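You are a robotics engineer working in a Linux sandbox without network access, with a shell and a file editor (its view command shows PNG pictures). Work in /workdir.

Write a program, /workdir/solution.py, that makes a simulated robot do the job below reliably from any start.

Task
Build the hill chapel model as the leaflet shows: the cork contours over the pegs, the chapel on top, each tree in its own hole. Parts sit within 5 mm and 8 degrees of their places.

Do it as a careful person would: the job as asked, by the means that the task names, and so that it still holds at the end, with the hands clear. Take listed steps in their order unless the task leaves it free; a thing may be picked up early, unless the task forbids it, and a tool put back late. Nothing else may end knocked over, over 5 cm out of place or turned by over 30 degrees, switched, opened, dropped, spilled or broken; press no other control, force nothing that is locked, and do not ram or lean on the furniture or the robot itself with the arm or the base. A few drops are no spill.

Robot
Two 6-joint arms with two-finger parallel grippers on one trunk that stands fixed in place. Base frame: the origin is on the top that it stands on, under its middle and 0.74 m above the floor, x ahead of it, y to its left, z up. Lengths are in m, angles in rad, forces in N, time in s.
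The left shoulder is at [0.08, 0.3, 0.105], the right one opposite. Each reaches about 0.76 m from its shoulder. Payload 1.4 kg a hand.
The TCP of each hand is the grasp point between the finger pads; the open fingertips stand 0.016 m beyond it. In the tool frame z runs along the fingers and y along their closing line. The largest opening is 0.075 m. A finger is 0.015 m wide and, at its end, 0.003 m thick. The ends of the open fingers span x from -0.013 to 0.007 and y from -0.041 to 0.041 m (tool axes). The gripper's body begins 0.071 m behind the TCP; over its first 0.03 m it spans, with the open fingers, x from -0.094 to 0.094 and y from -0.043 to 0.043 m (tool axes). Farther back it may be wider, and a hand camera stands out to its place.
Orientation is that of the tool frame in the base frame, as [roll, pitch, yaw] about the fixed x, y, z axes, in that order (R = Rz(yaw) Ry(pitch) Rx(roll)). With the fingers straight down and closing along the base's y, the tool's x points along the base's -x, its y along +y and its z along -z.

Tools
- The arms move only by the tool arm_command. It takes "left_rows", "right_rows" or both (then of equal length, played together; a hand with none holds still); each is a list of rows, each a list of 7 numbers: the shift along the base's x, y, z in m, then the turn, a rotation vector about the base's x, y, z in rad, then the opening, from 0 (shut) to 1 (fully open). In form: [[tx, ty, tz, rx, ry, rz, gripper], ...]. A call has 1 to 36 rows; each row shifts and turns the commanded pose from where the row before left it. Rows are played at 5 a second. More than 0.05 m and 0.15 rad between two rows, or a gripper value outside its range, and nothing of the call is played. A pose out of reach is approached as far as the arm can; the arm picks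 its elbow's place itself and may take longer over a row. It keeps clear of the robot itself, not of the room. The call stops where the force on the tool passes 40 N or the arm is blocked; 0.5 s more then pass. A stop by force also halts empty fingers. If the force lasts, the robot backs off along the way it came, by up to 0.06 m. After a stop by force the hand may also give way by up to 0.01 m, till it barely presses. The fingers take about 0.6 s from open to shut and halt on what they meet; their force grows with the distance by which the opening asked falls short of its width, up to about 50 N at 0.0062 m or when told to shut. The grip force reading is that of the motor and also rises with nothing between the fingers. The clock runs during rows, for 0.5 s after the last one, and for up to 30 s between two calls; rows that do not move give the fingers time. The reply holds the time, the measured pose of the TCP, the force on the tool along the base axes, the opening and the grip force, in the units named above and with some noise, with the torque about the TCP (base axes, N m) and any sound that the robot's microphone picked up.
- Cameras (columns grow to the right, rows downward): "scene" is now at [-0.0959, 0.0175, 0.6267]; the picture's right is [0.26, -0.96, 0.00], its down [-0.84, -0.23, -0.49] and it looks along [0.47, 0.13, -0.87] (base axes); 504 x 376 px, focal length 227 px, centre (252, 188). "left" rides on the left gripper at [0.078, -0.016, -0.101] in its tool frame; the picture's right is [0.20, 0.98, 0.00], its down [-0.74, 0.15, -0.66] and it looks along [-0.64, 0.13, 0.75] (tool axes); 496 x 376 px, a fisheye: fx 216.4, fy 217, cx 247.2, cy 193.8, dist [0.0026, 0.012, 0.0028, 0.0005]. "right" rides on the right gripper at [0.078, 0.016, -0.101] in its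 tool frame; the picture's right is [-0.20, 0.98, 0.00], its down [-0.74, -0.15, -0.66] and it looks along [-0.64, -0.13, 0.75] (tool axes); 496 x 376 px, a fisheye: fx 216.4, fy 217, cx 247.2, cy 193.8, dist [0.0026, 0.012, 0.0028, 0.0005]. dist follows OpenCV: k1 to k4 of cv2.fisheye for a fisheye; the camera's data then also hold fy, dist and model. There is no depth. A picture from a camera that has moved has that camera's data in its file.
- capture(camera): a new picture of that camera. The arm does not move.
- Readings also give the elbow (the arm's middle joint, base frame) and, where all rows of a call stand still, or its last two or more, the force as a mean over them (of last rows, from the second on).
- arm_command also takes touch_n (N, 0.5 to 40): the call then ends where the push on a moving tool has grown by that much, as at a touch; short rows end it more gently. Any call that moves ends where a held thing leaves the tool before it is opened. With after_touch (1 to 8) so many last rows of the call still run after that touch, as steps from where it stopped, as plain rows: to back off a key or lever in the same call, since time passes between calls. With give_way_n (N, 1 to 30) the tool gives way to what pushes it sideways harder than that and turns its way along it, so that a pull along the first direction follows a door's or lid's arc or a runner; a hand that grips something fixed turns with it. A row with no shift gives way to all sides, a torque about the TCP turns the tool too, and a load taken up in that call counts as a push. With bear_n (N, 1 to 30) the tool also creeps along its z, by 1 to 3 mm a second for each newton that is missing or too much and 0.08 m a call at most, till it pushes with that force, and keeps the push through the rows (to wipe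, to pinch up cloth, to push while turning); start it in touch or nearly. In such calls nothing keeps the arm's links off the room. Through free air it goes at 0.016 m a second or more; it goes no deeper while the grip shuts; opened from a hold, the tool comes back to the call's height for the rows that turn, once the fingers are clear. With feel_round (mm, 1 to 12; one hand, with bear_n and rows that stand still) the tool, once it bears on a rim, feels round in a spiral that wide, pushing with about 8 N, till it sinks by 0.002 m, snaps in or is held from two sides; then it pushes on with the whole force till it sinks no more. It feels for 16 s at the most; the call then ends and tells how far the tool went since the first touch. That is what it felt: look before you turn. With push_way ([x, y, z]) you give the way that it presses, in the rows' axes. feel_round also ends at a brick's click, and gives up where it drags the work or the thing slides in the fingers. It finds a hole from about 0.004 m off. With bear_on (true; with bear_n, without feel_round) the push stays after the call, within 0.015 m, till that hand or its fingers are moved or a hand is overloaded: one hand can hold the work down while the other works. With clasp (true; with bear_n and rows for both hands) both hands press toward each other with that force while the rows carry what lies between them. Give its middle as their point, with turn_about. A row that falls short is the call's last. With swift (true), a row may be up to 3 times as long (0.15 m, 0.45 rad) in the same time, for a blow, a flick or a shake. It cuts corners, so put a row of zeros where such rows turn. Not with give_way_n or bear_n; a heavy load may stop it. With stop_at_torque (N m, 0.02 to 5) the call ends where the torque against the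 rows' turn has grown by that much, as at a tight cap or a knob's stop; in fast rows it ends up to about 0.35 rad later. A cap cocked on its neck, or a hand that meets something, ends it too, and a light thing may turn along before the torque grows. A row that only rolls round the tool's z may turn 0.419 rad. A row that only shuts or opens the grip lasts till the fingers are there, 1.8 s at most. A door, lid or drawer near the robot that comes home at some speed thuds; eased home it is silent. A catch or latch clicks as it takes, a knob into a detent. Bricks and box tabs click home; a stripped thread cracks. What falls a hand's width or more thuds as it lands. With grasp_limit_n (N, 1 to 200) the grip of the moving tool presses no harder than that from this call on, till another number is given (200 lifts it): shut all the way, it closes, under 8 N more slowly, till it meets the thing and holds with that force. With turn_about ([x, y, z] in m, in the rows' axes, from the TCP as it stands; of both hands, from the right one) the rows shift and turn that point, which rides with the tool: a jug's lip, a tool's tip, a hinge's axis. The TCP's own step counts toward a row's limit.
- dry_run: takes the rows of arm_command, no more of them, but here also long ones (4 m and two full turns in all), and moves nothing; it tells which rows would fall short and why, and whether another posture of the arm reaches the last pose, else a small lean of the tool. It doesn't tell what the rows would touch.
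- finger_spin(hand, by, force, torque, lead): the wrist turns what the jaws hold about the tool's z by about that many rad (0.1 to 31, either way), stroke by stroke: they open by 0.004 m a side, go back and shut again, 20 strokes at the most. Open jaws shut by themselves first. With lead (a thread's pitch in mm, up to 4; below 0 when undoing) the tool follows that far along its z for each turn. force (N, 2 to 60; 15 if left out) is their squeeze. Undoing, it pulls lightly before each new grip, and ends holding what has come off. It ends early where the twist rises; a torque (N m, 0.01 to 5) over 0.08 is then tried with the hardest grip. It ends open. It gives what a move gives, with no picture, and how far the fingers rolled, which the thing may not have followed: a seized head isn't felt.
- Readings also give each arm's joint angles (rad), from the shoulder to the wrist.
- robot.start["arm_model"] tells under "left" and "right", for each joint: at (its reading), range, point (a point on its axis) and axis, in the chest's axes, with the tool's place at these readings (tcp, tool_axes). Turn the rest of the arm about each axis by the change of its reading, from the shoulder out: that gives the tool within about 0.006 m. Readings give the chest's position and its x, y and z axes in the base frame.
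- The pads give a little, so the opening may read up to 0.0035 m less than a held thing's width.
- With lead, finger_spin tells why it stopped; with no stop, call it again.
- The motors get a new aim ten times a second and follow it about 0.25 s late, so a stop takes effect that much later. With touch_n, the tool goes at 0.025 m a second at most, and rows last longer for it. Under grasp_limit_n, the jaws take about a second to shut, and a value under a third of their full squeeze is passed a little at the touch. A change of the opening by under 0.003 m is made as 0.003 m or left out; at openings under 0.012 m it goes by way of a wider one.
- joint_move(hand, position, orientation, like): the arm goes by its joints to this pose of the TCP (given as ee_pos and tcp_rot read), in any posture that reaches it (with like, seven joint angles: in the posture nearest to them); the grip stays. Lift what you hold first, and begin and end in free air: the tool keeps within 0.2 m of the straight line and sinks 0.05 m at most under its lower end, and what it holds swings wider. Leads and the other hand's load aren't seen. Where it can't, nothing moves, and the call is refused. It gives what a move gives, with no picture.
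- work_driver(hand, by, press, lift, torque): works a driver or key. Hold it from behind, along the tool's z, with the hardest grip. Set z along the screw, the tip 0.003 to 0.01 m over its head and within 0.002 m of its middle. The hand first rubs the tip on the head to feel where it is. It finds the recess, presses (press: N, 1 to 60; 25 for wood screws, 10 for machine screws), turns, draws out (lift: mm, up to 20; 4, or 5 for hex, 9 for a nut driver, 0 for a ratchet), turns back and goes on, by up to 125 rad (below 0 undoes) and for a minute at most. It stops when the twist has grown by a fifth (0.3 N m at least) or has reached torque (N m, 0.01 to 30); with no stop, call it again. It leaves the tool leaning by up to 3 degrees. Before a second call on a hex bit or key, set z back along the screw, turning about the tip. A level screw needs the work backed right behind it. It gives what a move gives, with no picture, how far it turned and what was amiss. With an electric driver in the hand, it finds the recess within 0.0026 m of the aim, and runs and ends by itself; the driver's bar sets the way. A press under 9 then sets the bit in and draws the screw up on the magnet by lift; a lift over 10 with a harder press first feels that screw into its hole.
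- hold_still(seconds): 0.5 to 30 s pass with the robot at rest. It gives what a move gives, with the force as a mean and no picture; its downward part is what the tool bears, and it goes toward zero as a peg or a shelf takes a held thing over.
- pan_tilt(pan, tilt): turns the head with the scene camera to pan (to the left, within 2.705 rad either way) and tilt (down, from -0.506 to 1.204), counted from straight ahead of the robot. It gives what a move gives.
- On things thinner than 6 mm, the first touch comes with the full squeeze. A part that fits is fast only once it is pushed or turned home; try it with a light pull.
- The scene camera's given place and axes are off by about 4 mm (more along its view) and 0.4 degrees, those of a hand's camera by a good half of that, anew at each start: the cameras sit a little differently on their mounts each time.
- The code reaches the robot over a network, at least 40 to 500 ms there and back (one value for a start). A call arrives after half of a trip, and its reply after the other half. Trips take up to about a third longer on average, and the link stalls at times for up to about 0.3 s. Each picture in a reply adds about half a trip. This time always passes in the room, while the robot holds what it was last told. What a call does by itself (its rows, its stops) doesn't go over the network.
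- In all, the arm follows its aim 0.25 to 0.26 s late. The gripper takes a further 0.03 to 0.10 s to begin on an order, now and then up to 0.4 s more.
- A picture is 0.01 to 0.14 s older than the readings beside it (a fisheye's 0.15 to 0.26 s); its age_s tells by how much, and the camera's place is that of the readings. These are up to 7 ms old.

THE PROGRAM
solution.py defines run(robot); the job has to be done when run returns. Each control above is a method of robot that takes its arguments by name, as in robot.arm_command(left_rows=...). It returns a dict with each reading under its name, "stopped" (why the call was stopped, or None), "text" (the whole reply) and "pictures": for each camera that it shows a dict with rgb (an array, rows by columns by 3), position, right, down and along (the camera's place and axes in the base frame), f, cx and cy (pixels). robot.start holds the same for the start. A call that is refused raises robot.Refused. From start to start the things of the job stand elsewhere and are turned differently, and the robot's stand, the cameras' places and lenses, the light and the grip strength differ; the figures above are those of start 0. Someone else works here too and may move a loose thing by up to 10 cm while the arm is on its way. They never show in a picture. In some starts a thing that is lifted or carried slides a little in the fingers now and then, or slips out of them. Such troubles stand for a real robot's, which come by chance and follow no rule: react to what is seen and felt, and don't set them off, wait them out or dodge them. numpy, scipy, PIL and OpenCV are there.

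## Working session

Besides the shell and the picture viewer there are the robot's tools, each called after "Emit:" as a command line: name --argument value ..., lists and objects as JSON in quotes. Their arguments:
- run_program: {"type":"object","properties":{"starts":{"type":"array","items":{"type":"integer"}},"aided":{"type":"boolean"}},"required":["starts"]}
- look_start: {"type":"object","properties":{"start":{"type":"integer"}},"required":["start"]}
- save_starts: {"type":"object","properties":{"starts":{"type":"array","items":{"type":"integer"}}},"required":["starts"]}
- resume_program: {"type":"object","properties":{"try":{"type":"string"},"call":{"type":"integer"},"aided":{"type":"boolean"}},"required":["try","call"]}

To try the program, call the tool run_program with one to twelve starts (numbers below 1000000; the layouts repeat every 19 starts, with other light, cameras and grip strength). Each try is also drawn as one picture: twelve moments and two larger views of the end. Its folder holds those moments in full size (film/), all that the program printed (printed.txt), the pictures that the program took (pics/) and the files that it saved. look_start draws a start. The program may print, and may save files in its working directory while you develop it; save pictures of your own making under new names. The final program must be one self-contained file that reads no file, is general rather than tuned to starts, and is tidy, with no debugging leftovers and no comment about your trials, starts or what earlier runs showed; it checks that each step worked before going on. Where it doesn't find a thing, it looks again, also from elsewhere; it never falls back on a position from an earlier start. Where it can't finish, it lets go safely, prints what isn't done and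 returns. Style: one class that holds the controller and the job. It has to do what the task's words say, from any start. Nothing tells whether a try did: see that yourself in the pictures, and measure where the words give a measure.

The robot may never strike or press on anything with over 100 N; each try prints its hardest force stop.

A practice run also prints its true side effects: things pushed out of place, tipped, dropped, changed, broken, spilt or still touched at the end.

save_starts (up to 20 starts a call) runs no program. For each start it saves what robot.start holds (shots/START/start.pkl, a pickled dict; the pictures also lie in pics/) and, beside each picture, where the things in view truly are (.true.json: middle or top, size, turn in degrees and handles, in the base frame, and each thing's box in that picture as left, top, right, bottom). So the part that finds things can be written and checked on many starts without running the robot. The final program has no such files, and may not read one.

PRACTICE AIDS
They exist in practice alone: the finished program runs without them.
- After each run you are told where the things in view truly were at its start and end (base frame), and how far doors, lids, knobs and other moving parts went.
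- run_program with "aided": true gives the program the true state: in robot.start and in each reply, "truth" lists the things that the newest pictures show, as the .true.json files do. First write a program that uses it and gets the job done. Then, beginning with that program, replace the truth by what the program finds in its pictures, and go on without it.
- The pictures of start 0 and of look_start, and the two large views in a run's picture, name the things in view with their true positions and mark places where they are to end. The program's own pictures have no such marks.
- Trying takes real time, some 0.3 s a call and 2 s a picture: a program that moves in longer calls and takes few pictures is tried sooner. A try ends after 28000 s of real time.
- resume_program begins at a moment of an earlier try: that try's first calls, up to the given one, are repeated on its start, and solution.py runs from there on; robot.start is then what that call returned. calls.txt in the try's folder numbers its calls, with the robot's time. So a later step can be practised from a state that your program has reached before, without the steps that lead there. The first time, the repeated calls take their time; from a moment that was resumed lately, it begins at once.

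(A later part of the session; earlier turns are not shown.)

```bash
cd /workdir/src; ls; ls ../runs | tail -15; wc -l [a-f]_*.py
```

```text
a_geom.py
b_see.py
c_parts.py
d_class.py
dbg.py
e_move.py
e_plan.py
ed.py
ev.py
f_job.py
m.py
mk.sh
t1.py
t10.py
t11.py
t12.py
t13.py
t14.py
t15.py
t16.py
t17.py
t18.py
t19.py
t2.py
t20.py
t21.py
t22.py
t23.py
t24.py
t25.py
t26.py
t27.py
t28.py
t29.py
t3.py
t30.py
t31.py
t32.py
t33.py
t34.py
t35.py
t36.py
t37.py
t38.py
t39.py
t4.py
t40.py
t41.py
t42.py
t43.py
t44.py
t45.py
t46.py
t47.py
t48.py
t49.py
t5.py
t50.py
t51.py
t52.py
t53.py
t54.py
t55.py
t56.py
t57.py
t58.py
t59.py
t6.py
t7.py
t8.py
t9.py
t_fake.py
t_scene.py
tools.py
x1.py
x2.py
x3.py
x4.py
x5.py
x6.py
x7.py
023_start109
023_start110
023_start111
024_start112
024_start113
024_start114
024_start115
024_start116
024_start117
024_start118
024_start119
024_start120
024_start121
024_start122
024_start99
   298 a_geom.py
   385 b_see.py
   143 c_parts.py
   259 d_class.py
   160 e_move.py
   257 e_plan.py
   386 f_job.py
  1888 total
```

```bash
cd /workdir/src; cat a_geom.py b_see.py c_parts.py
```

```text
"""Build the hill chapel model: contours over the pegs, the chapel on top, trees in their holes.

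The edges of modelled shapes are matched in every picture, and one Kalman filter turns them into the
poses of all things and the errors of the arms and cameras. Each part is then planned, picked, lined
up by sight, pushed home and checked. Lengths are in m, angles in rad; poses are 4 x 4 matrices.
"""
from itertools import combinations, permutations, product, takewhile
from types import SimpleNamespace as Record

import cv2
import numpy as np
from scipy.spatial import ConvexHull
from scipy.spatial.transform import Rotation

# ---------------------------------------------------------------------------------- rigid motions

X, Y, Z = np.eye(3)
norm = np.linalg.norm


def unit(vectors):
    return vectors / norm(vectors, axis=-1, keepdims=True)


def cheapest(costs, count):
    """The flat indices of the lowest finite costs, count at most."""
    return np.argsort(costs, None)[:min(np.isfinite(costs).sum(), count)]


def pose(rotation=np.eye(3), position=(0, 0, 0)):
    T = np.zeros(np.broadcast_shapes(np.shape(rotation)[:-2], np.shape(position)[:-1]) + (4, 4))
    T[..., :3, :3], T[..., :3, 3], T[..., 3, 3] = rotation, position, 1
    return T


def shift(x=0.0, y=0.0, z=0.0):
    return pose(position=np.stack(np.broadcast_arrays(x, y, z), -1))


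def skew(v):
    return np.cross(np.eye(3), v)


def spin(axis, angle):
    """Turn(s) about a unit axis through the origin."""
    angle, K = np.asarray(angle, float)[..., None, None], skew(axis)
    return pose(np.eye(3) + np.sin(angle) * K + (1 - np.cos(angle)) * (K @ K))


def inverse(T):
    back = np.swapaxes(T[..., :3, :3], -1, -2)
    return pose(back, -(back @ T[..., :3, 3:])[..., 0])


def apply(T, points):
    return points @ np.swapaxes(T[..., :3, :3], -1, -2) + T[..., None, :3, 3]


def nudged(T, step):
    """T shifted by step[:3] and turned about its own origin by the rotation vector step[3:6]."""
    return pose(cv2.Rodrigues(np.asarray(step[3:6], float))[0] @ T[:3, :3], T[:3, 3] + step[:3])


def between(A, B):
    """The step with which nudged takes A to B."""
    return np.r_[B[:3, 3] - A[:3, 3], Rotation.from_matrix(B[:3, :3] @ A[:3, :3].T).as_rotvec()]


def lever(axes, point):
    """Turns a step along the given axes about a point into a twist about the base's origin."""
    return np.block([[axes, skew(point) @ axes], [np.zeros((3, 3)), axes]])


# ------------------------------------------------------------------------------------------- arms

SIDES = {"left": 1, "right": -1}
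JOINTS = [((0, 0, 0), Z), ((0.02, 0, 0.105), Y), ((0, 0, 0.264), Y), ((0.245, 0, 0.06), Y),
          ((0.074, 0, 0), Z), ((0, 0, 0), X)]
FLANGE = spin(Y, np.pi / 2) @ shift(0.044, 0, 0.1663)
LOWEST = np.array([-1.9, -0.35, 0.45, -1.52, -1.52, -2.04])
HIGHEST = np.array([1.9, 2.04, 3.04, 1.52, 1.52, 2.04])
MASSES = [(1, (0, 0, 0.132), 1.47), (2, (0.12, 0, 0.03), 0.98), (3, (0, 0, 0), 0.47),
          (4, (0, 0, 0), 0.4), (6, (-0.04, 0, -0.09), 0.7)]
FINGERS_DOWN = pose(np.diag([-1.0, 1.0, -1.0]))
FULL_OPENING = 0.075


def links(q):
    """Poses of the six links and of the tool in the frame of the arm's foot."""
    T, frames = np.eye(4), []
    for (offset, axis), angle in zip(JOINTS, np.moveaxis(q - [0, 0, np.pi / 2, 0, 0, 0], -1, 0)):
        T = T @ shift(*offset) @ spin(axis, angle)
        frames.append(T)
    return np.stack(frames + [T @ FLANGE], -3)


def joint_angles(T):
    """Joint angles for tool poses in the foot's frame; too far a pose gives too straight an elbow."""
    wrist = T @ inverse(FLANGE)
    x, y, z = np.moveaxis(wrist[..., :3, 3], -1, 0)
    yaw = np.arctan2(y, x)
    M = spin(Z, -yaw) @ wrist
    pitch = np.arctan2(-M[..., 2, 0], M[..., 0, 0])
    out, up = np.hypot(x, y) - 0.02 - 0.074 * np.cos(pitch), z - 0.105 + 0.074 * np.sin(pitch)
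    upper, fore, kink = 0.264, np.hypot(0.245, 0.06), np.arctan2(0.06, 0.245)
    bend = np.arccos(np.clip((out ** 2 + up ** 2 - upper ** 2 - fore ** 2) / (2 * upper * fore), -1, 1))
    shoulder = np.arctan2(out, up) - np.arctan2(fore * np.sin(bend), upper + fore * np.cos(bend))
    elbow = bend + kink
    return np.stack([yaw, shoulder, elbow, pitch - shoulder - elbow + np.pi / 2,
                     np.arcsin(np.clip(M[..., 1, 0], -1, 1)), np.arctan2(-M[..., 1, 2], M[..., 1, 1])], -1)


def leeway(q):
    """How far the joint nearest to its limit is from it."""
    return np.minimum(q - LOWEST, HIGHEST - q).min(-1)


def joint_twists(frames):
    axes = np.array([T[:3, :3] @ axis for T, (_, axis) in zip(frames, JOINTS)])
    return np.hstack([np.cross(frames[:6, :3, 3], axes), axes]).T


def gravity_torques(q):
    frames = links(q)
    twists, torques = joint_twists(frames), np.zeros(6)
    for link, centre, mass in MASSES:
        rise = twists[2] + np.cross(twists[3:].T, apply(frames[link], np.array([centre])))[:, 2]
        torques[:link + 1] += 9.81 * mass * rise[:link + 1]
    return torques


def friction_lags(q):
    """How far each joint stays behind its aim; it grows with the load."""
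    return np.array([4, 2, 4, 7, 6, 5.5]) / 1000 + 0.0013 * abs(gravity_torques(q))


# ----------------------------------------------------------------------------------------- shapes

# Colours of upward faces beside the table's: ln(red / green), ln(blue / green), ln(green).
COLOURS = {"table": (0, 0, 0), "felt": (-0.01, -0.36, 0), "wood": (0.37, -0.62, 0.15),
           "cork": (0.39, -0.55, 0.25), "white": (0.14, -0.19, 0.65), "stone": (0.13, -0.17, 0.5),
           "slate": (0.1, -0.1, -0.15), "copper": (-0.28, -0.23, 0.2), "spruce": (-0.18, -0.42, -0.35),
           "birch": (0.33, -1.05, 0.25), "bark": (0.3, -0.4, -0.4), "dark": (0.1, -0.12, -0.45),
           "grey": (0.1, -0.12, -0.1), "paper": (0.14, -0.17, 0.85), "floor": (0.14, -0.18, -0.1),
           "glass": (0.15, -0.2, -1)}


def oblong(width, depth, z, x=0.0, y=0.0):
    return np.array([(-1, -1, 0), (1, -1, 0), (1, 1, 0), (-1, 1, 0)]) * (width / 2, depth / 2, 0) + (x, y, z)


def circle(radius, z, x=0.0, y=0.0, corners=16):
    angles = np.linspace(0, 2 * np.pi, corners, endpoint=False)
    return np.c_[x + radius * np.cos(angles), y + radius * np.sin(angles), np.full(corners, z)]


def along(starts, ends, counts):
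    """So many evenly spread points on each segment, and the segment of each."""
    segment = np.repeat(np.arange(len(starts)), counts)
    share = (np.arange(len(segment)) - np.repeat(np.cumsum(counts) - counts, counts) + 0.5) / counts[segment]
    return starts[segment] + (ends - starts)[segment] * share[:, None], segment


def loft(rings, colour="dark", holes=(), smooth=False):
    """A convex piece that is spanned by rings of corners, less its holes."""
    rings = np.array(rings, float)
    corners = rings.reshape(-1, 3)
    planes = ConvexHull(corners).equations
    planes = planes[np.unique(planes.round(5), axis=0, return_index=True)[1]]
    starts, ends = [corners], [np.roll(rings, -1, 1).reshape(-1, 3)]
    if rings.shape[1] == 4:
        starts.append(rings[:-1].reshape(-1, 3))
        ends.append(rings[1:].reshape(-1, 3))
    middle = (corners.min(0) + corners.max(0)) / 2
    return Record(rings=rings, planes=planes, walls=planes[abs(planes[:, 2]) < 0.9], colour=colour,
                  holes=holes, smooth=smooth, starts=np.vstack(starts), ends=np.vstack(ends),
                  middle=middle, radius=norm(corners - middle, axis=1).max())


def box(xs, ys, zs, colour="dark"):
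    return loft([oblong(np.ptp(xs), np.ptp(ys), z, np.mean(xs), np.mean(ys)) for z in zs], colour)


def moved(piece, T):
    return loft(apply(T, piece.rings), piece.colour, [moved(hole, T) for hole in piece.holes], piece.smooth)


def peg(width, depth, bottom, top, x=0.0, taper=0.0028):
    return loft([oblong(width, depth, bottom, x), oblong(width, depth, top - taper, x),
                 oblong(width - 0.0032, depth - 0.0032, top, x)], "wood")


def shape(*pieces, slack=0.00025):
    """A rigid set of pieces. slack: how far its true edges may lie from these; None: don't match them."""
    corners = np.vstack([piece.rings.reshape(-1, 3) for piece in pieces])
    middle = (corners.min(0) + corners.max(0)) / 2
    radius = norm(corners - middle, axis=1).max()
    edged = [part for piece in pieces for part in (piece, *piece.holes)]
    starts, ends = np.vstack([p.starts for p in edged]), np.vstack([p.ends for p in edged])
    counts = norm(ends - starts, axis=1) // np.clip(radius / 12, 0.004, 0.012)
    dots = np.vstack([corners, along(starts, ends, counts.astype(int))[0]])
    return Record(pieces=pieces, corners=corners, dots=dots, middle=middle, radius=radius, slack=slack)


LAYER, BOARD_TOP, PEG_TOP = 0.01, 0.03, 0.092
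SQUARE_PEG, WIDE_PEG, WINDOW = -0.0225, 0.0255, (0.027, 0.032)
TREE_HOLES = {"largest": [("spruce", 0.139, -0.0248), ("birch", 0.0486, -0.0857)],
              "large": [("spruce", 0.1124, 0.0126), ("spruce", 0.0881, -0.0502), ("birch", -0.0183, -0.0614)]}
RACK_ROW = {"spruce 1": -0.094, "birch 1": -0.047, "spruce 2": 0.0, "spruce 3": 0.047, "birch 2": 0.094}
# Each outline is an ellipse (middle, size) whose radius is scaled by a Fourier series (in 1/1000).
OUTLINES = {
    "largest": ((0.04, -0.02), (0.221, 0.148), (1011.6, -21.4, 26.5, -4.2, 1.5, 26, 37.2, -8.8, 0.9, 20.8, -10.1, 0, 1.8)),
    "large": ((0.033, -0.013), (0.193, 0.124), (1023.1, -36, 16.9, -2.1, 2.2, 19.3, 29.8, -22.7, -1.2, 18.3, -8.4, -1.2, 1.3)),
    "medium": ((0.023, -0.007), (0.165, 0.1), (1033.5, -17.7, 0.9, -2.2, 0.7, 14.7, 22.9, -35.4, -0.9, 14.3, -6.2, -0.4, 0.4)),
    "small": ((0.016, -0.003), (0.14, 0.078), (1053, -6.6, 0.6, -0.6, 0.1, 10.2, 15.5, -47, 0.1, 10.2, -4.5, 0.3, 0.3)),
    "smallest": ((0.013, 0.0), (0.12, 0.054), (1053.4, -25.4, 0.7, 1.3, 0.3, 2.8, 7.8, -56.4, -0.4, 8.7, -2.8, -0.2, 0.4))}
WINDOWED = list(OUTLINES)[:-1]


def contour_shape(name):
    middle, size, series = OUTLINES[name]
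    angles = np.linspace(0, 2 * np.pi, 48, endpoint=False)
    waves = [np.ones(48)] + [wave(k * angles) for k in range(1, 7) for wave in (np.cos, np.sin)]
    outline = middle + np.c_[np.cos(angles), np.sin(angles)] * size * (np.dot(series, waves) / 2000)[:, None]
    cuts = [(0.0108, 0.0108, SQUARE_PEG), (0.0168, 0.0108, WIDE_PEG)] + [(*WINDOW, 0)] * (name in WINDOWED)
    holes = [loft([oblong(width, depth, z, x) for z in (0, LAYER)]) for width, depth, x in cuts]
    holes += [loft([circle(0.0028, z, x, y, 10) for z in (0, LAYER)]) for _, x, y in TREE_HOLES.get(name, [])]
    return shape(loft([np.c_[outline, np.full(48, z)] for z in (0, LAYER)], "cork", holes))


def tree_shape(kind, *tiers):
    """Each tier of the crown is given by the heights and radii of its rings, in mm."""
    trunk = [circle(radius, z, corners=8) for z, radius in ((0, 0.0013), (0.0015, 0.0025), (0.025, 0.0027))]
    return shape(*[loft([circle(radius / 990, z / 1000) for z, radius in tier], kind, smooth=True) for tier in tiers],
                 loft(trunk, "bark", smooth=True))


def finger_shape(side):
    """Sections in mm: z, x of the back, x of the front, thickness."""
    sections = [(16, -4, 6, 2.9), (8, -11.8, 6.7, 3.9), (-2, -19.9, 6.6, 5.7), (-12, -26.3, 6.7, 7.4),
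                (-24, -37, 6.8, 12.2), (-36, -52, 6.7, 17.4), (-48, -75, 7, 26), (-60, -94, 7, 26)]
    rings = np.array([[(back, 0, z), (front, 0, z), (front, side * thick, z), (back, side * thick * 0.8, z)]
                      for z, back, front, thick in sections]) / 1000
    return shape(loft(rings[:4]), loft(rings[3:6]), loft(rings[5:]), slack=0.0008)


def hand_shape(side):
    sides = (-0.016 * side - 0.017, -0.016 * side + 0.017)
    camera = [[(x, y, z) for x, z in ((0.091, -0.091), (0.105, -0.108), (0.08, -0.131), (0.066, -0.113))] for y in sides]
    return shape(box((-0.094, 0.008), (-0.044, 0.044), (-0.1, -0.06)), box((-0.08, -0.008), (-0.036, 0.036), (-0.2, -0.1)),
                 loft(camera), box((-0.01, 0.08), sides, (-0.145, -0.118)), slack=None)


SHAPES = {name: contour_shape(name) for name in OUTLINES}
SHAPES.update(
    baseboard=shape(loft([oblong(0.25, 0.176, z, 0.0378, -0.0182) for z in (0, BOARD_TOP)], "felt"),
                    peg(0.01, 0.01, BOARD_TOP, PEG_TOP, SQUARE_PEG), peg(0.016, 0.01, BOARD_TOP, PEG_TOP, WIDE_PEG)),
    nave=shape(loft([oblong(0.064, 0.032, z) for z in (0, 0.026)], "stone"),
               loft([oblong(0.065, 0.034, 0.026), oblong(0.065, 0.0001, 0.044)], "slate"),
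               *[loft([oblong(0.006, 0.0326, z, x) for z in (0.008, 0.021)], "glass") for x in (-0.022, -0.0073, 0.0073, 0.022)]),
    tower=shape(loft([oblong(0.0282, 0.0282, z) for z in (0, 0.058)], "white"), peg(0.01, 0.01, 0.058, 0.066, taper=0.0015),
                *[loft([oblong(*size, z) for z in (0.04, 0.052)], "glass") for size in ((0.006, 0.0286), (0.0286, 0.006))]),
    spire=shape(loft([oblong(0.0282, 0.0282, 0), oblong(0.0282, 0.0282, 0.0109), oblong(0.0017, 0.0017, 0.05)], "copper")),
    spruce=tree_shape("spruce", [(24.1, 9.9), (33.1, 9.9), (41.1, 6.9)], [(41.1, 8), (51.2, 4.2)], [(51.2, 5.3), (64, 0.8)]),
    birch=tree_shape("birch", [(24.2, 5.9), (29.2, 11), (40.2, 11), (47.2, 8), (50, 3.5)]),
    rack=shape(box((-0.1104, 0.1104), (-0.013, 0.013), (0, 0.02), "grey")),
    leaflet=shape(loft([oblong(0.424, 0.19, 0, 0, -0.003), oblong(0.424, 0.002, 0.265, 0, 0.052)], "paper"), slack=0.004))
FINGERS = {side: finger_shape(side) for side in (1, -1)}
HANDS = {side: hand_shape(side) for side in (1, -1)}
LINK_SHAPES = [shape(box((-0.042, 0.058), (-0.045, 0.045), (0, 0.14)), slack=None),
               shape(box((-0.035, 0.035), (-0.04, 0.04), (0, 0.2)), box((-0.042, 0.042), (-0.052, 0.052), (0.17, 0.31)), slack=None),
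               shape(box((0, 0.28), (-0.036, 0.036), (0.02, 0.095)), slack=None),
               shape(box((0, 0.105), (-0.036, 0.036), (-0.04, 0.07)), slack=None)]
STAND = shape(loft([circle(0.05, 0), circle(0.05, 0.02)]), loft([oblong(0.068, 0.068, 0), oblong(0.06, 0.06, 0.5, -0.11)]),
              *[box((0.02, 0.1), (y - 0.105, y + 0.105), (0, 0.004)) for y in (-0.3, 0.3)], slack=None)


def distance(body, points):
    """A lower bound of how far points in a shape's frame lie outside it."""
    nearest = np.full(points.shape[:-1], np.inf)
    for piece in body.pieces:
        outside = (points @ piece.planes[:, :3].T + piece.planes[:, 3]).max(-1)
        for hole in piece.holes:
            outside = np.maximum(outside, -(points @ hole.walls[:, :3].T + hole.walls[:, 3]).max(-1))
        nearest = np.minimum(nearest, outside)
    return nearest


def gap(a, poses_a, b, poses_b, enough):
    """The gap between two shapes for each pair of their poses, up to enough."""
    relative = inverse(poses_b) @ poses_a
    gaps = np.full(len(relative), enough)
    near = np.flatnonzero(distance(b, apply(relative, a.middle[None])[:, 0]) < a.radius + enough)
    for one, other, T in ((a, b, relative[near]), (b, a, inverse(relative[near]))) if len(near) else ():
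        dots = apply(T, one.dots)
< truncated lines 296-555 >
... mean):
        return np.exp(-0.5 * (((tones - mean) / (abs(mean) * (0.2, 0.2, 0) + (0.045, 0.045, 0.4))) ** 2).sum(-1))

    pairs = [np.dstack([odds(pic.tones, np.subtract(COLOURS[colour], (0, 0, 0.15))), odds(pic.tones, pic.backdrop)]) for pic in pics]
    return sampled(pics, [pair / (pair.sum(2, keepdims=True) + 0.03) for pair in pairs], points)


def level(grid, z):
    return np.dstack([grid, np.broadcast_to(z, grid.shape[:2])])


def hull_of(cells):
    """The mask of the grid's cells inside the hull of a list of cells."""
    return cv2.fillConvexPoly(np.zeros(GRID.shape[:2], np.uint8), cv2.convexHull(np.int32(cells[:, ::-1])), 1) > 0


def grown(mask, margin):
    """A mask of the grid's cells widened by a margin, or narrowed by one below zero."""
    kernel = np.ones((2 * round(abs(margin) / CELL) + 1,) * 2)
    return (cv2.dilate if margin > 0 else cv2.erode)(np.uint8(mask), kernel) > 0


def table_cells(pics):
    """The cells of the grid that lie on the table, and those of them that are seen to be bare."""
    bare = grown(colour_maps(pics, "floor", level(GRID, 0))[1] > 0.6, -0.008)
    _, patches, sizes, _ = cv2.connectedComponentsWithStats(np.uint8(bare))
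    bare &= sizes[patches, cv2.CC_STAT_AREA] > 0.03 * bare.sum()
    return grown(hull_of(np.argwhere(bare)) if bare.any() else ~bare, 0.008), grown(bare, 0.008)


def cells_at(points):
    """The index of the grid's cells under points."""
    cells = np.clip(np.round((points[..., :2] - GRID[0, 0]) / CELL).astype(int), 0, np.array(GRID.shape[:2]) - 1)
    return cells[..., 0], cells[..., 1]


def by_colour(body):
    """A shape's pieces in groups of one colour, without the small ones."""
    return {colour: Record(pieces=[piece for piece in body.pieces if piece.colour == colour])
            for colour in sorted({piece.colour for piece in body.pieces} - {"wood", "bark", "glass"})}


def upright_poses(body, turns, pics, allowed, count):
    """The upright poses on allowed cells of the table whose level sections match the colours best."""
    crop = tuple(slice(max(cells.min() - int(body.radius / CELL), 0), cells.max() + int(body.radius / CELL))
                 for cells in np.nonzero(allowed))
    grid, allowed = GRID[crop], allowed[crop]
    height, size = body.corners[:, 2].max(), int((norm(body.corners[:, :2], axis=1).max() + 0.016) / CELL)
    cells = np.stack(np.meshgrid(*[np.arange(-size, size + 1) * CELL] * 2, indexing="ij"), -1)
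    shares = (0.9,) if height < 0.015 else (0.02, 0.08) if height > 0.2 else (0.15, 0.28, 0.45, 0.6)
    sections = []
    for z in height * np.array(shares):
        for colour, part in by_colour(body).items():
            outside = distance(part, level(cells, z))
            inside, ring = outside < 0.0005, (outside > 0.002) & (outside < 0.012)
            if inside.sum() > 6:
                kernel = (inside / inside.sum() - ring / ring.sum()).astype(np.float32)
                sections.append((np.subtract(*colour_maps(pics, colour, level(grid, z))), kernel))
    peaks = []
    for yaw in turns:
        warp = cv2.getRotationMatrix2D((size, size), np.degrees(yaw), 1)
        score = sum(cv2.filter2D(colours, -1, cv2.warpAffine(kernel, warp, kernel.shape), borderType=cv2.BORDER_CONSTANT)
                    for colours, kernel in sections) / len(sections)
        for cell in np.argwhere(allowed & (score > 0.2) & (score == cv2.dilate(score, np.ones((9, 9))))):
            peaks.append((score[tuple(cell)], *grid[tuple(cell)], yaw))
    chosen = []
    for _, x, y, yaw in sorted(peaks, reverse=True):
        rivals = [other for u, v, other in chosen if np.hypot(x - u, y - v) < 0.6 * body.radius]
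        if len(chosen) < count and len(rivals) < 3 and all(np.cos(yaw - other) < 0.93 for other in rivals):
            chosen.append((x, y, yaw))
    return [shift(x, y) @ spin(Z, yaw) for x, y, yaw in chosen]


def relief_of(solids):
    """The height of the solids over each cell of the grid."""
    eye = np.array([0.4, 0.1, 20])
    directions = unit(level(GRID, 0.03) - eye).reshape(-1, 3)
    return np.maximum(eye[2] + directions[:, 2] * cast(solids, eye, directions)[0], 0).reshape(GRID.shape[:2])


def dropped(poses, middle, points, relief):
    """The poses lowered onto a relief and tilted so that the middle comes to lie as low as points allow."""
    slopes = np.array(list(product(np.float32(np.linspace(-0.8, 0.8, 17)), repeat=2)))
    points, middles = apply(poses, points), apply(poses, middle[None])
    lifts, levers = np.float32(relief[cells_at(points)] - points[..., 2]), np.float32(points - middles)[..., :2]
    lifts = np.array([(lifts - levers @ slope).max(1) for slope in slopes])
    best = (lifts + 0.002 * norm(slopes, axis=1)[:, None]).argmin(0)
    tilts = Rotation.from_rotvec(np.c_[np.arctan(slopes[best, ::-1]) * (1, -1), 0 * best]).as_matrix()
    return pose(tilts, middles[:, 0] + lifts[best, np.arange(len(best)), None] * Z) @ pose(position=-middles[:, 0]) @ poses


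def insides(body):
    """Up to a hundred points that fill a shape."""
    cloud = np.random.default_rng(0).uniform(body.corners.min(0), body.corners.max(0), (500, 3))
    return cloud[distance(body, cloud) < 0][:100]


def novelty(body, poses, pics):
    """For each pose, how much better the shape explains the colours where it is than what is known without it."""
    cloud = insides(body)
    return sum(np.subtract(*colour_maps(pics, colour, apply(poses, cloud[distance(part, cloud) < 0]))).sum(1)
               for colour, part in by_colour(body).items()) / len(cloud)


def fallen_poses(body, rests, pics, relief, allowed, count):
    """The poses, resting on a relief over allowed cells, that match the colours and, for cork, the lines best."""
    def lines(points):
        return sampled(pics, [pic.lines for pic in pics], points) * ("cork" in by_colour(body))

    random, cloud, surface = np.random.default_rng(0), insides(body), level(GRID, relief + 0.008)
    stain = sum(np.subtract(*colour_maps(pics, colour, surface)).clip(0) for colour in by_colour(body))
    stain += lines(surface) * (relief > BOARD_TOP + LAYER / 2)
    stain = cv2.GaussianBlur(stain, (0, 0), 0.3 * body.radius / CELL) * allowed
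    peaks = cheapest(np.where((stain > 0.3 * stain.max()) & (stain == cv2.dilate(stain, np.ones((15, 15)))), -stain, np.inf), 3)
    if not len(peaks):
        return []
    places = GRID.reshape(-1, 2)[random.choice(peaks, 6000)] + random.normal(0, 0.3 * body.radius, (6000, 2))
    turns, rests = random.uniform(0, 2 * np.pi, 6000), rests[random.integers(len(rests), size=6000)]
    for spread in (0.2, 0.12, 0.06):
        poses = dropped(shift(*places.T) @ spin(Z, turns) @ rests, body.middle, np.vstack([body.dots[::2], cloud]), relief)
        scores = novelty(body, poses, pics) + 2 * (lines(apply(poses, body.dots[::2])).mean(1) - lines(apply(poses, cloud)).mean(1))
        marks, chosen = apply(poses, cloud[:8]), []
        for _ in range(count):
            chosen.append(scores.argmax())
            scores[norm(marks - marks[chosen[-1]], axis=2).mean(1) < 0.2 * body.radius] = -np.inf
        parents = np.repeat(chosen, 100)
        jitter = random.normal(0, spread, (len(parents), 3)) * (0.5 * body.radius, 0.5 * body.radius, 1)
        places, turns, rests = places[parents] + jitter[:, :2], turns[parents] + jitter[:, 2], rests[parents]
    return list(poses[chosen])


# ------------------------------------------------------------------------------------------ parts

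FOLDS = {"nave": 2, "tower": 4, "spire": 4, "spruce": 24, "birch": 24}
TREES = ("spruce", "birch")
TILTS = np.radians(np.arange(-30, 61, 5))
ALL_TILTS = np.r_[TILTS, np.radians((-90, -75, -60, -50, 65, 70, 80, 90, 105))]
SKEWS = np.radians((0, -10, 10, -20, 20))
TOPPLED = {"nave": [(X, 90), (X, 133), (Y, 90)], "tower": [(X, 90)], "spire": [(X, 109)],
           "spruce": [(Y, 100), (Y, -100)], "birch": [(Y, 90), (Y, -90)]}


def stages():
    """The leaflet's steps. Each lists seats: the kind of part, its pose on the baseboard, and the
    height above that pose at which it first meets its peg or hole."""
    def seat(kind, x, y, z, mouth):
        return Record(name=f"{kind} at ({x:.3f}, {y:.3f})", kind=kind, T=shift(x, y, z), mouth=mouth, part=None)

    levels = {name: BOARD_TOP + LAYER * number for number, name in enumerate(OUTLINES)}
    summit = levels["smallest"] + LAYER
    return [*[[seat(name, 0, 0, z, PEG_TOP - z)] for name, z in levels.items()],
            [seat(kind, x, 0, summit, PEG_TOP - summit) for kind, x in (("nave", WIDE_PEG), ("tower", SQUARE_PEG))],
            [seat("spire", SQUARE_PEG, 0, summit + 0.058, 0.008)],
            [seat(kind, x, y, levels[name], LAYER) for name, holes in TREE_HOLES.items() for kind, x, y in holes]]


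def likenesses(kind):
    """The turns that leave a part looking the same."""
    return spin(Z, np.linspace(0, 2 * np.pi, FOLDS.get(kind, 1), endpoint=False))


def rests_of(kind):
    """The ways a part can rest with its middle over the origin, the upright one first."""
    turns = np.array([np.eye(4)] + [spin(axis, np.radians(angle)) for axis, angle in TOPPLED.get(kind, [])])
    middles = apply(turns, SHAPES[kind].middle[None])[:, 0]
    return shift(*-middles[:, :2].T, -apply(turns, SHAPES[kind].corners)[..., 2].min(1)) @ turns


def laid_down(kind, T):
    """The pose nearest to T in which a part rests on the table."""
    rests = (rests_of(kind)[:, None] @ likenesses(kind)).reshape(-1, 4, 4)
    rest = rests[(rests[:, 2, :3] @ T[2, :3]).argmax()]
    turn, middle = T[:3, :3] @ rest[:3, :3].T, apply(T, SHAPES[kind].middle[None])[0]
    return shift(*middle[:2]) @ spin(Z, np.arctan2(turn[1, 0] - turn[0, 1], turn[0, 0] + turn[1, 1])) @ rest


def misfit(kind, T, goal):
    """The step from a goal to a part's pose T, but for turns that don't show."""
    step = min((between(goal @ turn, T) for turn in likenesses(kind)), key=lambda step: norm(step[3:]))
    return step * np.r_[np.ones(5), kind not in TREES]


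def pinches(centre, heading, width, play, cost=0.0, pad=None, tilts=ALL_TILTS, roll=0.0):
    """Tool poses, from two sides and at all tilts, that pinch across heading at centre. pad is the
    tool's point that gets there; without it the fingertips go as low as the part's underside allows."""
    found = []
    for turn, tilt in product((heading, heading + np.pi), tilts):
        leaning = spin(Y, -tilt) @ FINGERS_DOWN @ spin(Z, roll)
        if pad is None:
            fingers = apply(leaning, np.vstack([finger.dots for finger in FINGERS.values()]))
            tips = fingers[fingers[:, 2] < fingers[:, 2].min() + 0.008]
            tool = shift(*-(tips.min(0) + tips.max(0))[:2] / 2, 0.002 - tips[:, 2].min()) @ leaning
        else:
            tool = leaning @ shift(*-np.array(pad))
        found.append((shift(*centre) @ spin(Z, turn) @ tool, width, min(play, (FULL_OPENING - width) / 2),
                      cost + 1.5 * (tilt - 0.25) ** 2))
    return found


def grasp_table(grasps):
    return Record(**dict(zip(("T", "width", "play", "cost"), map(np.array, zip(*grasps)))))


def grasps_of(kind):
    """The ways to hold a part. A contour is pinched between its window and its rim."""
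    if kind in OUTLINES:
        piece = SHAPES[kind].pieces[0]
        rim = along(piece.starts, piece.ends, np.full(len(piece.starts), 8))[0]
        places = [(1, 1, 0), (1, -1, 0), (0, -1, 0)] if kind in WINDOWED else [(1, 1, 0), (1, 1, 0.02), (1, 1, 0.036)]
        found = []
        for axis, sign, aside in places:
            strip = rim[abs(rim[:, 1 - axis] - aside) < 0.008, axis] * sign
            inner = WINDOW[axis] / 2 if kind in WINDOWED else strip.min()
            centre, width = np.eye(3)[axis] * sign * (strip.max() + inner) / 2 + aside * X, strip.max() - inner
            cost = 0.5 * (width > 0.062) + 0.2 * (axis == 0) + 20 * aside
            found += pinches(centre, (1 - axis) * np.pi / 2, width, 0.008, cost, tilts=TILTS)
    elif kind == "nave":
        found = [way for heading, width, cost in ((0, 0.033, 0), (np.pi / 2, 0.064, 1))
                 for way in pinches((0, 0, 0.017), heading, width, 0.01, cost, (-0.003, 0, 0.006))]
    elif kind == "tower":
        found = [way for heading in (0, np.pi / 2) for z, cost in ((0.044, 0), (0.052, 0.3))
                 for way in pinches((0, 0, z), heading, 0.028, 0.01, cost, (-0.002, 0, 0.008))]
    elif kind == "spire":
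        found = [way for heading in (0, np.pi / 2) for way in pinches((0, 0, 0), heading, 0.028, 0.01)]
    else:
        z, width = (0.0305, 0.02) if kind == "spruce" else (0.035, 0.022)
        # With the hand leaning back, the crown hides the trunk from the camera.
        found = [pinches((0, 0, z), 0, width, 0.008, 2 * (tilt < 0), (-0.002, 0, 0.0085), [tilt])[0] for tilt in ALL_TILTS]
    return grasp_table(found)


def pick_out(grasps, which):
    return Record(**{key: values[which] for key, values in vars(grasps).items()})


def rise(mouth):
    """How far a part is lifted to be clear of its place."""
    return max(mouth, 0.006) + 0.006


def backed_off(tool, lift, retreat):
    """A tool pose lifted, then drawn back halfway between straight up and along the fingers."""
    return pose(position=np.multiply.outer(lift, Z) + retreat * unit(Z - tool[..., :3, 2])) @ tool


def towed(body, T):
    """Steps of a fingertip in a contour's window, by heading and length, and the poses that they drag it to."""
    ways, pace = spin(Z, np.radians(np.arange(0, 360, 15)))[:, :3, 0], 0.007
    local = ways @ T[:3, :3]
    contacts, poses = local / abs(local[:, :2] * 2 / WINDOW).max(1)[:, None], [np.repeat(T[None], len(ways), 0)]
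    for _ in range(27):
        pivots = apply(poses[-1], contacts[:, None])[:, 0]
        levers = (pivots - apply(poses[-1], body.middle[None])[:, 0]) * (1, 1, 0)
        turns = pace * np.cross(levers, ways)[:, 2] / (1.1 * body.radius ** 2 + (levers ** 2).sum(1))
        poses.append(pose(position=pivots + pace * ways) @ spin(Z, turns) @ pose(position=-pivots) @ poses[-1])
    # The fingertip crosses the window for one pace before it pulls.
    return ways[:, None] * pace * np.arange(4, 29, 3)[:, None], np.stack(poses[3::3], 1)


GRASPS = {kind: grasps_of(kind) for kind in [*OUTLINES, *FOLDS]}
HOOKS = grasp_table([way for heading, roll in product(np.radians(range(0, 180, 15)), np.radians(range(-90, 91, 45)))
                     for way in pinches((0, 0, 0.002), heading, 0, 0, tilts=np.radians((10, 25, 35, 43, 49, 54)), roll=roll)])
PRESSES = grasp_table(pinches((0, 0, LAYER), 0, 0.044, 0, tilts=TILTS))
FLAT = np.array([1, 1, 0, 0, 0, 1])
DRIFT = np.array([0.001, 0.001, 0.001, 0.0015, 0.0015, 0.0015])
STIFFNESS = np.array([80, 80, 80, 25, 10, 10])
JOLT = np.array([0.004, 0.004, 0.004, 0.06, 0.06, 0.06])
RETREAT, RELEASE = 0.055, 1.0
SCATTER = 0.002
SLIDE = np.array([0.0008, 0.0003, 0.0008, 0.008, 0.03, 0.012])
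SNUG = np.array([0.0003, 0.0003, 0.00005, 0.0005, 0.0005, 0.008])
BOUNDS = np.array([0.003, 0.003, 0.0025, 0.06, 0.06, 0.07])
```

```bash
cd /workdir/src; tail -5 a_geom.py; sed -n 1,262p b_see.py
```

```text
    for one, other, T in ((a, b, relative[near]), (b, a, inverse(relative[near]))) if len(near) else ():
        dots = apply(T, one.dots)
        close = ((dots > other.corners.min(0) - enough) & (dots < other.corners.max(0) + enough)).all(-1)
        np.minimum.at(gaps, near[np.nonzero(close)[0]], distance(other, dots[close]))
    return gaps


# --------------------------------------------------------------------------------------- pictures

GAMMA, SHADING = 1.8, 0.35
CONTRAST = np.array([[0.2, 0.2, 0.2], [0.7, -0.7, 0], [0.4, 0.4, -0.8]])
PAINT = {name: 100 * np.exp(green + np.array([red - 0.11, 0, blue + 0.08])) for name, (red, blue, green) in COLOURS.items()}


def given_pose(data):
    axes = np.array([data["right"], data["down"], data["along"]]).T
    return pose(Rotation.from_matrix(axes).as_matrix(), data["position"])


def picture(data, table=None):
    """A picture with its lens. T is the camera's pose, blockers are the solids in front of it, and
    table marks the cells of the grid that lie on the table."""
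    rgb = np.asarray(data["rgb"], np.float32)
    return Record(rgb=rgb, light=cv2.GaussianBlur((rgb / 255) ** GAMMA, (0, 0), 0.5), T=given_pose(data),
                  focal=np.array([data["f"], data.get("fy", data["f"])]), centre=np.array([data["cx"], data["cy"]]),
                  fisheye=np.array(data["dist"]) if data.get("model") == "fisheye" else None,
                  blockers=[], table=table)


def bulge(pic, angle):
    return np.polyval(np.r_[pic.fisheye[::-1], 1], angle ** 2)


def project(pic, points):
    P = (points - pic.T[:3, 3]) @ pic.T[:3, :3]
    if pic.fisheye is None:
        return P[..., :2] / np.maximum(P[..., 2:], 1e-3) * pic.focal + pic.centre
    radius = np.hypot(P[..., 0], P[..., 1]) + 1e-12
    angle = np.arctan2(radius, P[..., 2])
    return P[..., :2] * (angle * bulge(pic, angle) / radius)[..., None] * pic.focal + pic.centre


def rays(pic, pixels):
    flat = (pixels - pic.centre) / pic.focal
    radius = norm(flat, axis=-1, keepdims=True) + 1e-12
    angle = np.arctan(radius) if pic.fisheye is None else radius
    for _ in range(0 if pic.fisheye is None else 5):
        angle = radius / bulge(pic, angle)
    return np.concatenate([flat * np.sin(angle) / radius, np.cos(angle)], -1) @ pic.T[:3, :3].T


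def ground(eye, directions):
    """Where rays meet the table's plane."""
    return eye + directions * (eye[2] / np.maximum(-directions[..., 2:], 1e-3))


def in_frame(pic, pixels):
    inside = ((pixels > 3) & (pixels < np.array(pic.rgb.shape[1::-1]) - 4)).all(-1)
    return inside if pic.fisheye is None else inside & (norm(pixels - pic.centre, axis=-1) < 236)


def lookup(image, pixels, how=cv2.INTER_CUBIC):
    return cv2.remap(image, pixels.astype(np.float32), None, how, borderMode=cv2.BORDER_REPLICATE)


def crossing(piece, origin, directions):
    """Where rays enter and leave a convex piece, and through which planes."""
    slopes = directions @ piece.planes[:, :3].T
    slopes[abs(slopes) < 1e-9] = 1e-9
    hits = -(piece.planes[:, :3] @ origin + piece.planes[:, 3]) / slopes
    enter, leave = np.where(slopes < 0, hits, -np.inf), np.where(slopes > 0, hits, np.inf)
    return enter.max(1), leave.min(1), enter.argmax(1), leave.argmin(1)


def cast(solids, eye, directions):
    """Depth and colour of the first solid that each ray meets (infinite and the table's for none)."""
    depth, colour = np.full(len(directions), np.inf), np.tile(PAINT["table"], (len(directions), 1))
    for solid in solids:
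        axes = solid.T[:3, :3]
        origin, local = (eye - solid.T[:3, 3]) @ axes, directions @ axes
        for piece in solid.shape.pieces:
            toward = piece.middle - origin
            ahead = local @ toward
            near = np.flatnonzero((toward @ toward - ahead ** 2 < piece.radius ** 2) & (ahead > -piece.radius))
            if not len(near):
                continue
            enter, leave, face, _ = crossing(piece, origin, local[near])
            shade = 0.62 + 0.38 * np.maximum(piece.planes[face, :3] @ axes[2], 0)
            for hole in piece.holes:
                hit = np.flatnonzero(enter < leave)
                into, out_of = crossing(hole, origin, local[near[hit]])[:2]
                through = (into <= enter[hit] + 1e-5) & (enter[hit] < out_of)
                enter[hit[through]], shade[hit[through]] = out_of[through], 0.4
            first = (enter < leave) & (enter > 0.012) & (enter < depth[near])
            depth[near[first]] = enter[first]
            colour[near[first]] = PAINT[piece.colour] * shade[first, None]
    return depth, colour


def predict(pic, solids, directions):
    """Like cast, for a picture's rays, with the floor beyond the table's edge."""
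    depth, colours = cast(solids, pic.T[:3, 3], directions)
    if pic.table is not None:
        colours[np.isinf(depth) & ~pic.table[cells_at(ground(pic.T[:3, 3], directions))]] = PAINT["floor"]
    return depth, colours


def outline_segments(piece, eye):
    """The edges of a piece; of a round one, its silhouette as seen from eye."""
    if not piece.smooth:
        return piece.starts, piece.ends
    corners, ahead = piece.rings.reshape(-1, 3), piece.middle - eye
    flat = (corners - eye) / ((corners - eye) @ ahead)[:, None] @ np.linalg.svd(ahead[None])[2][1:].T
    rim = corners[cv2.convexHull(flat.astype(np.float32), returnPoints=False).ravel()]
    return rim, np.roll(rim, -1, 0)


def expected_edges(pic, targets, blockers):
    """Points on the edges that the targets should show, with the change of colour across each."""
    eye, solids, starts, ends, owners = pic.T[:3, 3], targets + blockers, [], [], []
    for number, solid in enumerate(targets):
        local_eye = apply(inverse(solid.T), eye[None])[0]
        for part in [part for piece in solid.shape.pieces for part in (piece, *piece.holes)]:
            a, b = outline_segments(part, local_eye)
            starts.append(apply(solid.T, a))
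            ends.append(apply(solid.T, b))
            owners += [number] * len(a)
    starts, ends = np.vstack(starts), np.vstack(ends)
    lengths = norm(project(pic, starts) - project(pic, ends), axis=1)
    points, segment = along(starts, ends, np.clip(lengths // 3 + (lengths > 1), 0, 60).astype(int))
    pixels, ranges = project(pic, points), norm(points - eye, axis=1)
    keep = np.flatnonzero(in_frame(pic, pixels))
    keep = keep[cast(solids, eye, (points - eye)[keep] / ranges[keep, None])[0] > ranges[keep] - 0.0012]
    points, segment, pixels, ranges = points[keep], segment[keep], pixels[keep], ranges[keep]
    motion = np.stack([project(pic, points + 1e-6 * axis) - pixels for axis in (X, Y, Z)], -1) * 1e6
    across = (motion @ (ends - starts)[segment, :, None])[:, ::-1, 0] * (-1, 1)
    across /= norm(across, axis=1, keepdims=True) + 1e-12
    beside = pixels + np.array([-2, -0.6, 0.6, 2])[:, None, None] * across
    colours = predict(pic, solids, rays(pic, beside.reshape(-1, 2)))[1].reshape(4, -1, 3) @ CONTRAST.T
    before, step, after = np.diff(colours, axis=0)
    strength, owner = norm(step, axis=1), np.array(owners, int)[segment]
    clean = (strength > 7) & (norm(before, axis=1) + norm(after, axis=1) < 0.6 * strength)
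    slope = (across[:, None] @ motion)[:, 0]
    slack = np.array([solid.shape.slack for solid in targets])[owner]
    edges = dict(pixel=pixels, across=across, step=step, strength=strength, owner=owner, shading=SHADING * colours[..., 0].max(0),
                 twist=np.c_[slope, np.cross(points, slope)], noise=np.hypot(0.35, slack * pic.focal[0] / ranges))
    return Record(**{key: values[clean] for key, values in edges.items()})


def seen_edges(pic, edges, reach):
    """How many pixels across from each expected edge point a like edge lies, and how clear it is."""
    if not len(reach):
        return np.zeros(0), np.zeros(0)
    offsets, row = np.arange(-reach.max() - 1.5, reach.max() + 1.6, 0.5), np.arange(len(reach))
    lines = edges.pixel[:, None] + offsets[:, None] * edges.across[:, None]
    sideways = edges.across[:, None, ::-1] * (1, -1)
    light = np.maximum(sum(lookup(pic.light, lines + k * sideways) for k in (-1, 0, 1)) / 3, 1e-4)
    profile = 255 * light ** (1 / GAMMA) @ CONTRAST.T
    steps, offsets = profile[:, 4:] - profile[:, :-4], offsets[2:-2]
    step, strength, shading = edges.step[:, None], edges.strength[:, None], edges.shading[:, None, None]
    shaded = step + np.clip(steps - step, -shading, shading) * X
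    likeness = np.maximum((steps * step).sum(2) / strength, (steps * shaded).sum(2) / np.maximum(norm(shaded, axis=2), 0.5 * strength))
    quality = np.maximum(likeness, 0) ** 2 / (norm(steps, axis=2) + 1e-6)
    away = offsets[1:-1] / reach[:, None]
    peaks = (likeness[:, 1:-1] >= likeness[:, :-2]) & (likeness[:, 1:-1] > likeness[:, 2:]) & (abs(away) <= 1)
    votes = peaks * np.minimum(quality[:, 1:-1], 0.8 * strength) * np.exp(-0.5 * away ** 2)
    best = votes.argmax(1) + 1
    quality = quality[row, best] * (votes.max(1) > 0)
    # Blur is symmetric in linear light, so the edge's place is refined there.
    steps = light[:, 4:] - light[:, :-4]
    rise = (steps @ (steps[row, best] / light[row, best + 2])[:, :, None])[..., 0]
    for _ in range(2):
        uphill = 1 * (rise[row, best + 1] > rise[row, best]) - (rise[row, best - 1] > rise[row, best])
        best = np.clip(best + uphill, 1, len(offsets) - 2)
    a, b, c = rise[row, best - 1], rise[row, best], rise[row, best + 1]
    found = offsets[best] + np.clip(0.25 * (a - c) / np.minimum(a - 2 * b + c, -1e-9), -0.5, 0.5)
    return found, np.minimum(quality / 12, 1) * (quality > np.maximum(2.5, 0.15 * edges.strength))


def robust_step(rows, errors, clarity, noise, reach, prior, start):
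    """A Kalman step that ignores outliers; rows and errors were taken at the offset start.

    Gives the pull (prior @ pull is the new offset), the information and the errors that remain."""
    errors, step = errors + rows @ start, start
    for share in np.geomspace(0.5, 0.12, 6):
        outlier = (errors - rows @ step) / np.maximum(1.5 * noise, share * reach)
        weights = clarity / ((1 + outlier ** 2) * np.maximum(noise, reach / 6)) ** 2
        information = rows.T @ (rows * weights[:, None])
        pull = np.linalg.solve(np.eye(len(prior)) + information @ prior, rows.T @ (weights * errors))
        step = prior @ pull
    return pull, information, errors - rows @ step


def agreement(edges, errors, clarity, count):
    """For each of count owners, how many of its edge points were found and how many were expected."""
    weight = np.minimum(edges.strength / 20, 1)
    found = (clarity > 0) & (abs(errors) < np.minimum(2 * edges.noise, 3))
    return np.bincount(edges.owner, weight * found, count), np.bincount(edges.owner, weight, count)


def fit_alone(body, T, sigmas, pics):
    """Fit one shape to pictures with known cameras: its pose and its edge points found and expected."""
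    start, prior = T, np.diag(np.square(sigmas))
    for span in (2.0, 1.2, 0.7, 0.35, 0):
        parts = []
        for pic in pics:
            edges = expected_edges(pic, [Record(shape=body, T=T)], pic.blockers)
            rows = edges.twist @ lever(np.eye(3), T[:3, 3])
            reach = np.clip(span * norm(rows * sigmas, axis=1), 2, 24)
            edges.noise += 0.2
            parts.append((rows, *seen_edges(pic, edges, reach), edges.noise, reach, edges.strength, edges.owner))
        rows, errors, clarity, noise, reach, strength, owner = map(np.concatenate, zip(*parts))
        pull, _, errors = robust_step(rows, errors, clarity, noise, reach, prior, between(start, T))
        T = nudged(start, prior @ pull)
    found, expected = agreement(Record(strength=strength, noise=noise, owner=owner), errors, clarity, 1)
    return T, found[0], expected[0]


# ---------------------------------------------------------------------------------- finding things

CELL = 0.004
GRID = np.stack(np.meshgrid(np.arange(0, 1.0, CELL), np.arange(-0.7, 0.9, CELL), indexing="ij"), -1)


def tones_of(rgb):
    red, green, blue = np.moveaxis(np.log(rgb + 2), -1, 0)
    return np.stack([red - green, blue - green, green], -1)


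def lines_of(tones):
    return norm([cv2.Sobel(np.float32(tones), -1, *order) for order in ((0, 1), (1, 0))], axis=(0, 3))


def prepare_search(pic, known):
    """Note, at half size, the depths and colours that the known solids give, how the picture's colours
    differ from the table's, and the lines in it that nothing known explains."""
    pixels = np.stack(np.meshgrid(*map(np.arange, pic.rgb.shape[1::-1])), -1)[::2, ::2]
    directions, tones = rays(pic, pixels), tones_of(cv2.GaussianBlur(pic.rgb, (0, 0), 0.7))
    depth, colours = predict(pic, known, directions.reshape(-1, 3))
    depth, colours = depth.reshape(pixels.shape[:2]), colours.reshape(directions.shape)
    near = np.isinf(depth) & in_frame(pic, pixels) & (norm(ground(pic.T[:3, 3], directions) - (0.35, 0.1, 0), axis=-1) < 0.5)
    bare = tones[::2, ::2][near if near.sum() > 200 else in_frame(pic, pixels)]
    blueness = bare[:, 1] - bare[:, 0]
    pic.tones = tones[::2, ::2] - np.median(bare[blueness >= np.percentile(blueness, 60)], 0)
    pic.backdrop = tones_of(colours) - tones_of(PAINT["table"])
    pic.depth = cv2.erode(np.float32(np.minimum(depth, 9)), np.ones((3, 3)))
    pic.lines = np.minimum(lines_of(pic.tones), 1) * (cv2.dilate(lines_of(pic.backdrop), np.ones((3, 3))) < 0.3)


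def sampled(pics, images, points):
    """The mean of the pictures' half-size images at a 2D array of points; nearer views count more."""
    total, weights = 0, 1e-6
    for pic, image in zip(pics, images):
        pixels, ranges = project(pic, points), norm(points - pic.T[:3, 3], axis=-1)
        weight = (in_frame(pic, pixels) & (ranges < lookup(pic.depth, pixels / 2, cv2.INTER_NEAREST) + 0.003)) / ranges ** 2
        total, weights = total + weight.T * lookup(image, pixels / 2, cv2.INTER_LINEAR).T, weights + weight.T
    return np.float32(total / weights).swapaxes(-1, -2)


def colour_maps(pics, colour, points):
    """How far the pictures show a colour at points, and how far what lies behind them."""
    def odds(tones, mean):
        return np.exp(-0.5 * (((tones - mean) / (abs(mean) * (0.2, 0.2, 0) + (0.045, 0.045, 0.4))) ** 2).sum(-1))

    pairs = [np.dstack([odds(pic.tones, np.subtract(COLOURS[colour], (0, 0, 0.15))), odds(pic.tones, pic.backdrop)]) for pic in pics]
    return sampled(pics, [pair / (pair.sum(2, keepdims=True) + 0.03) for pair in pairs], points)
```

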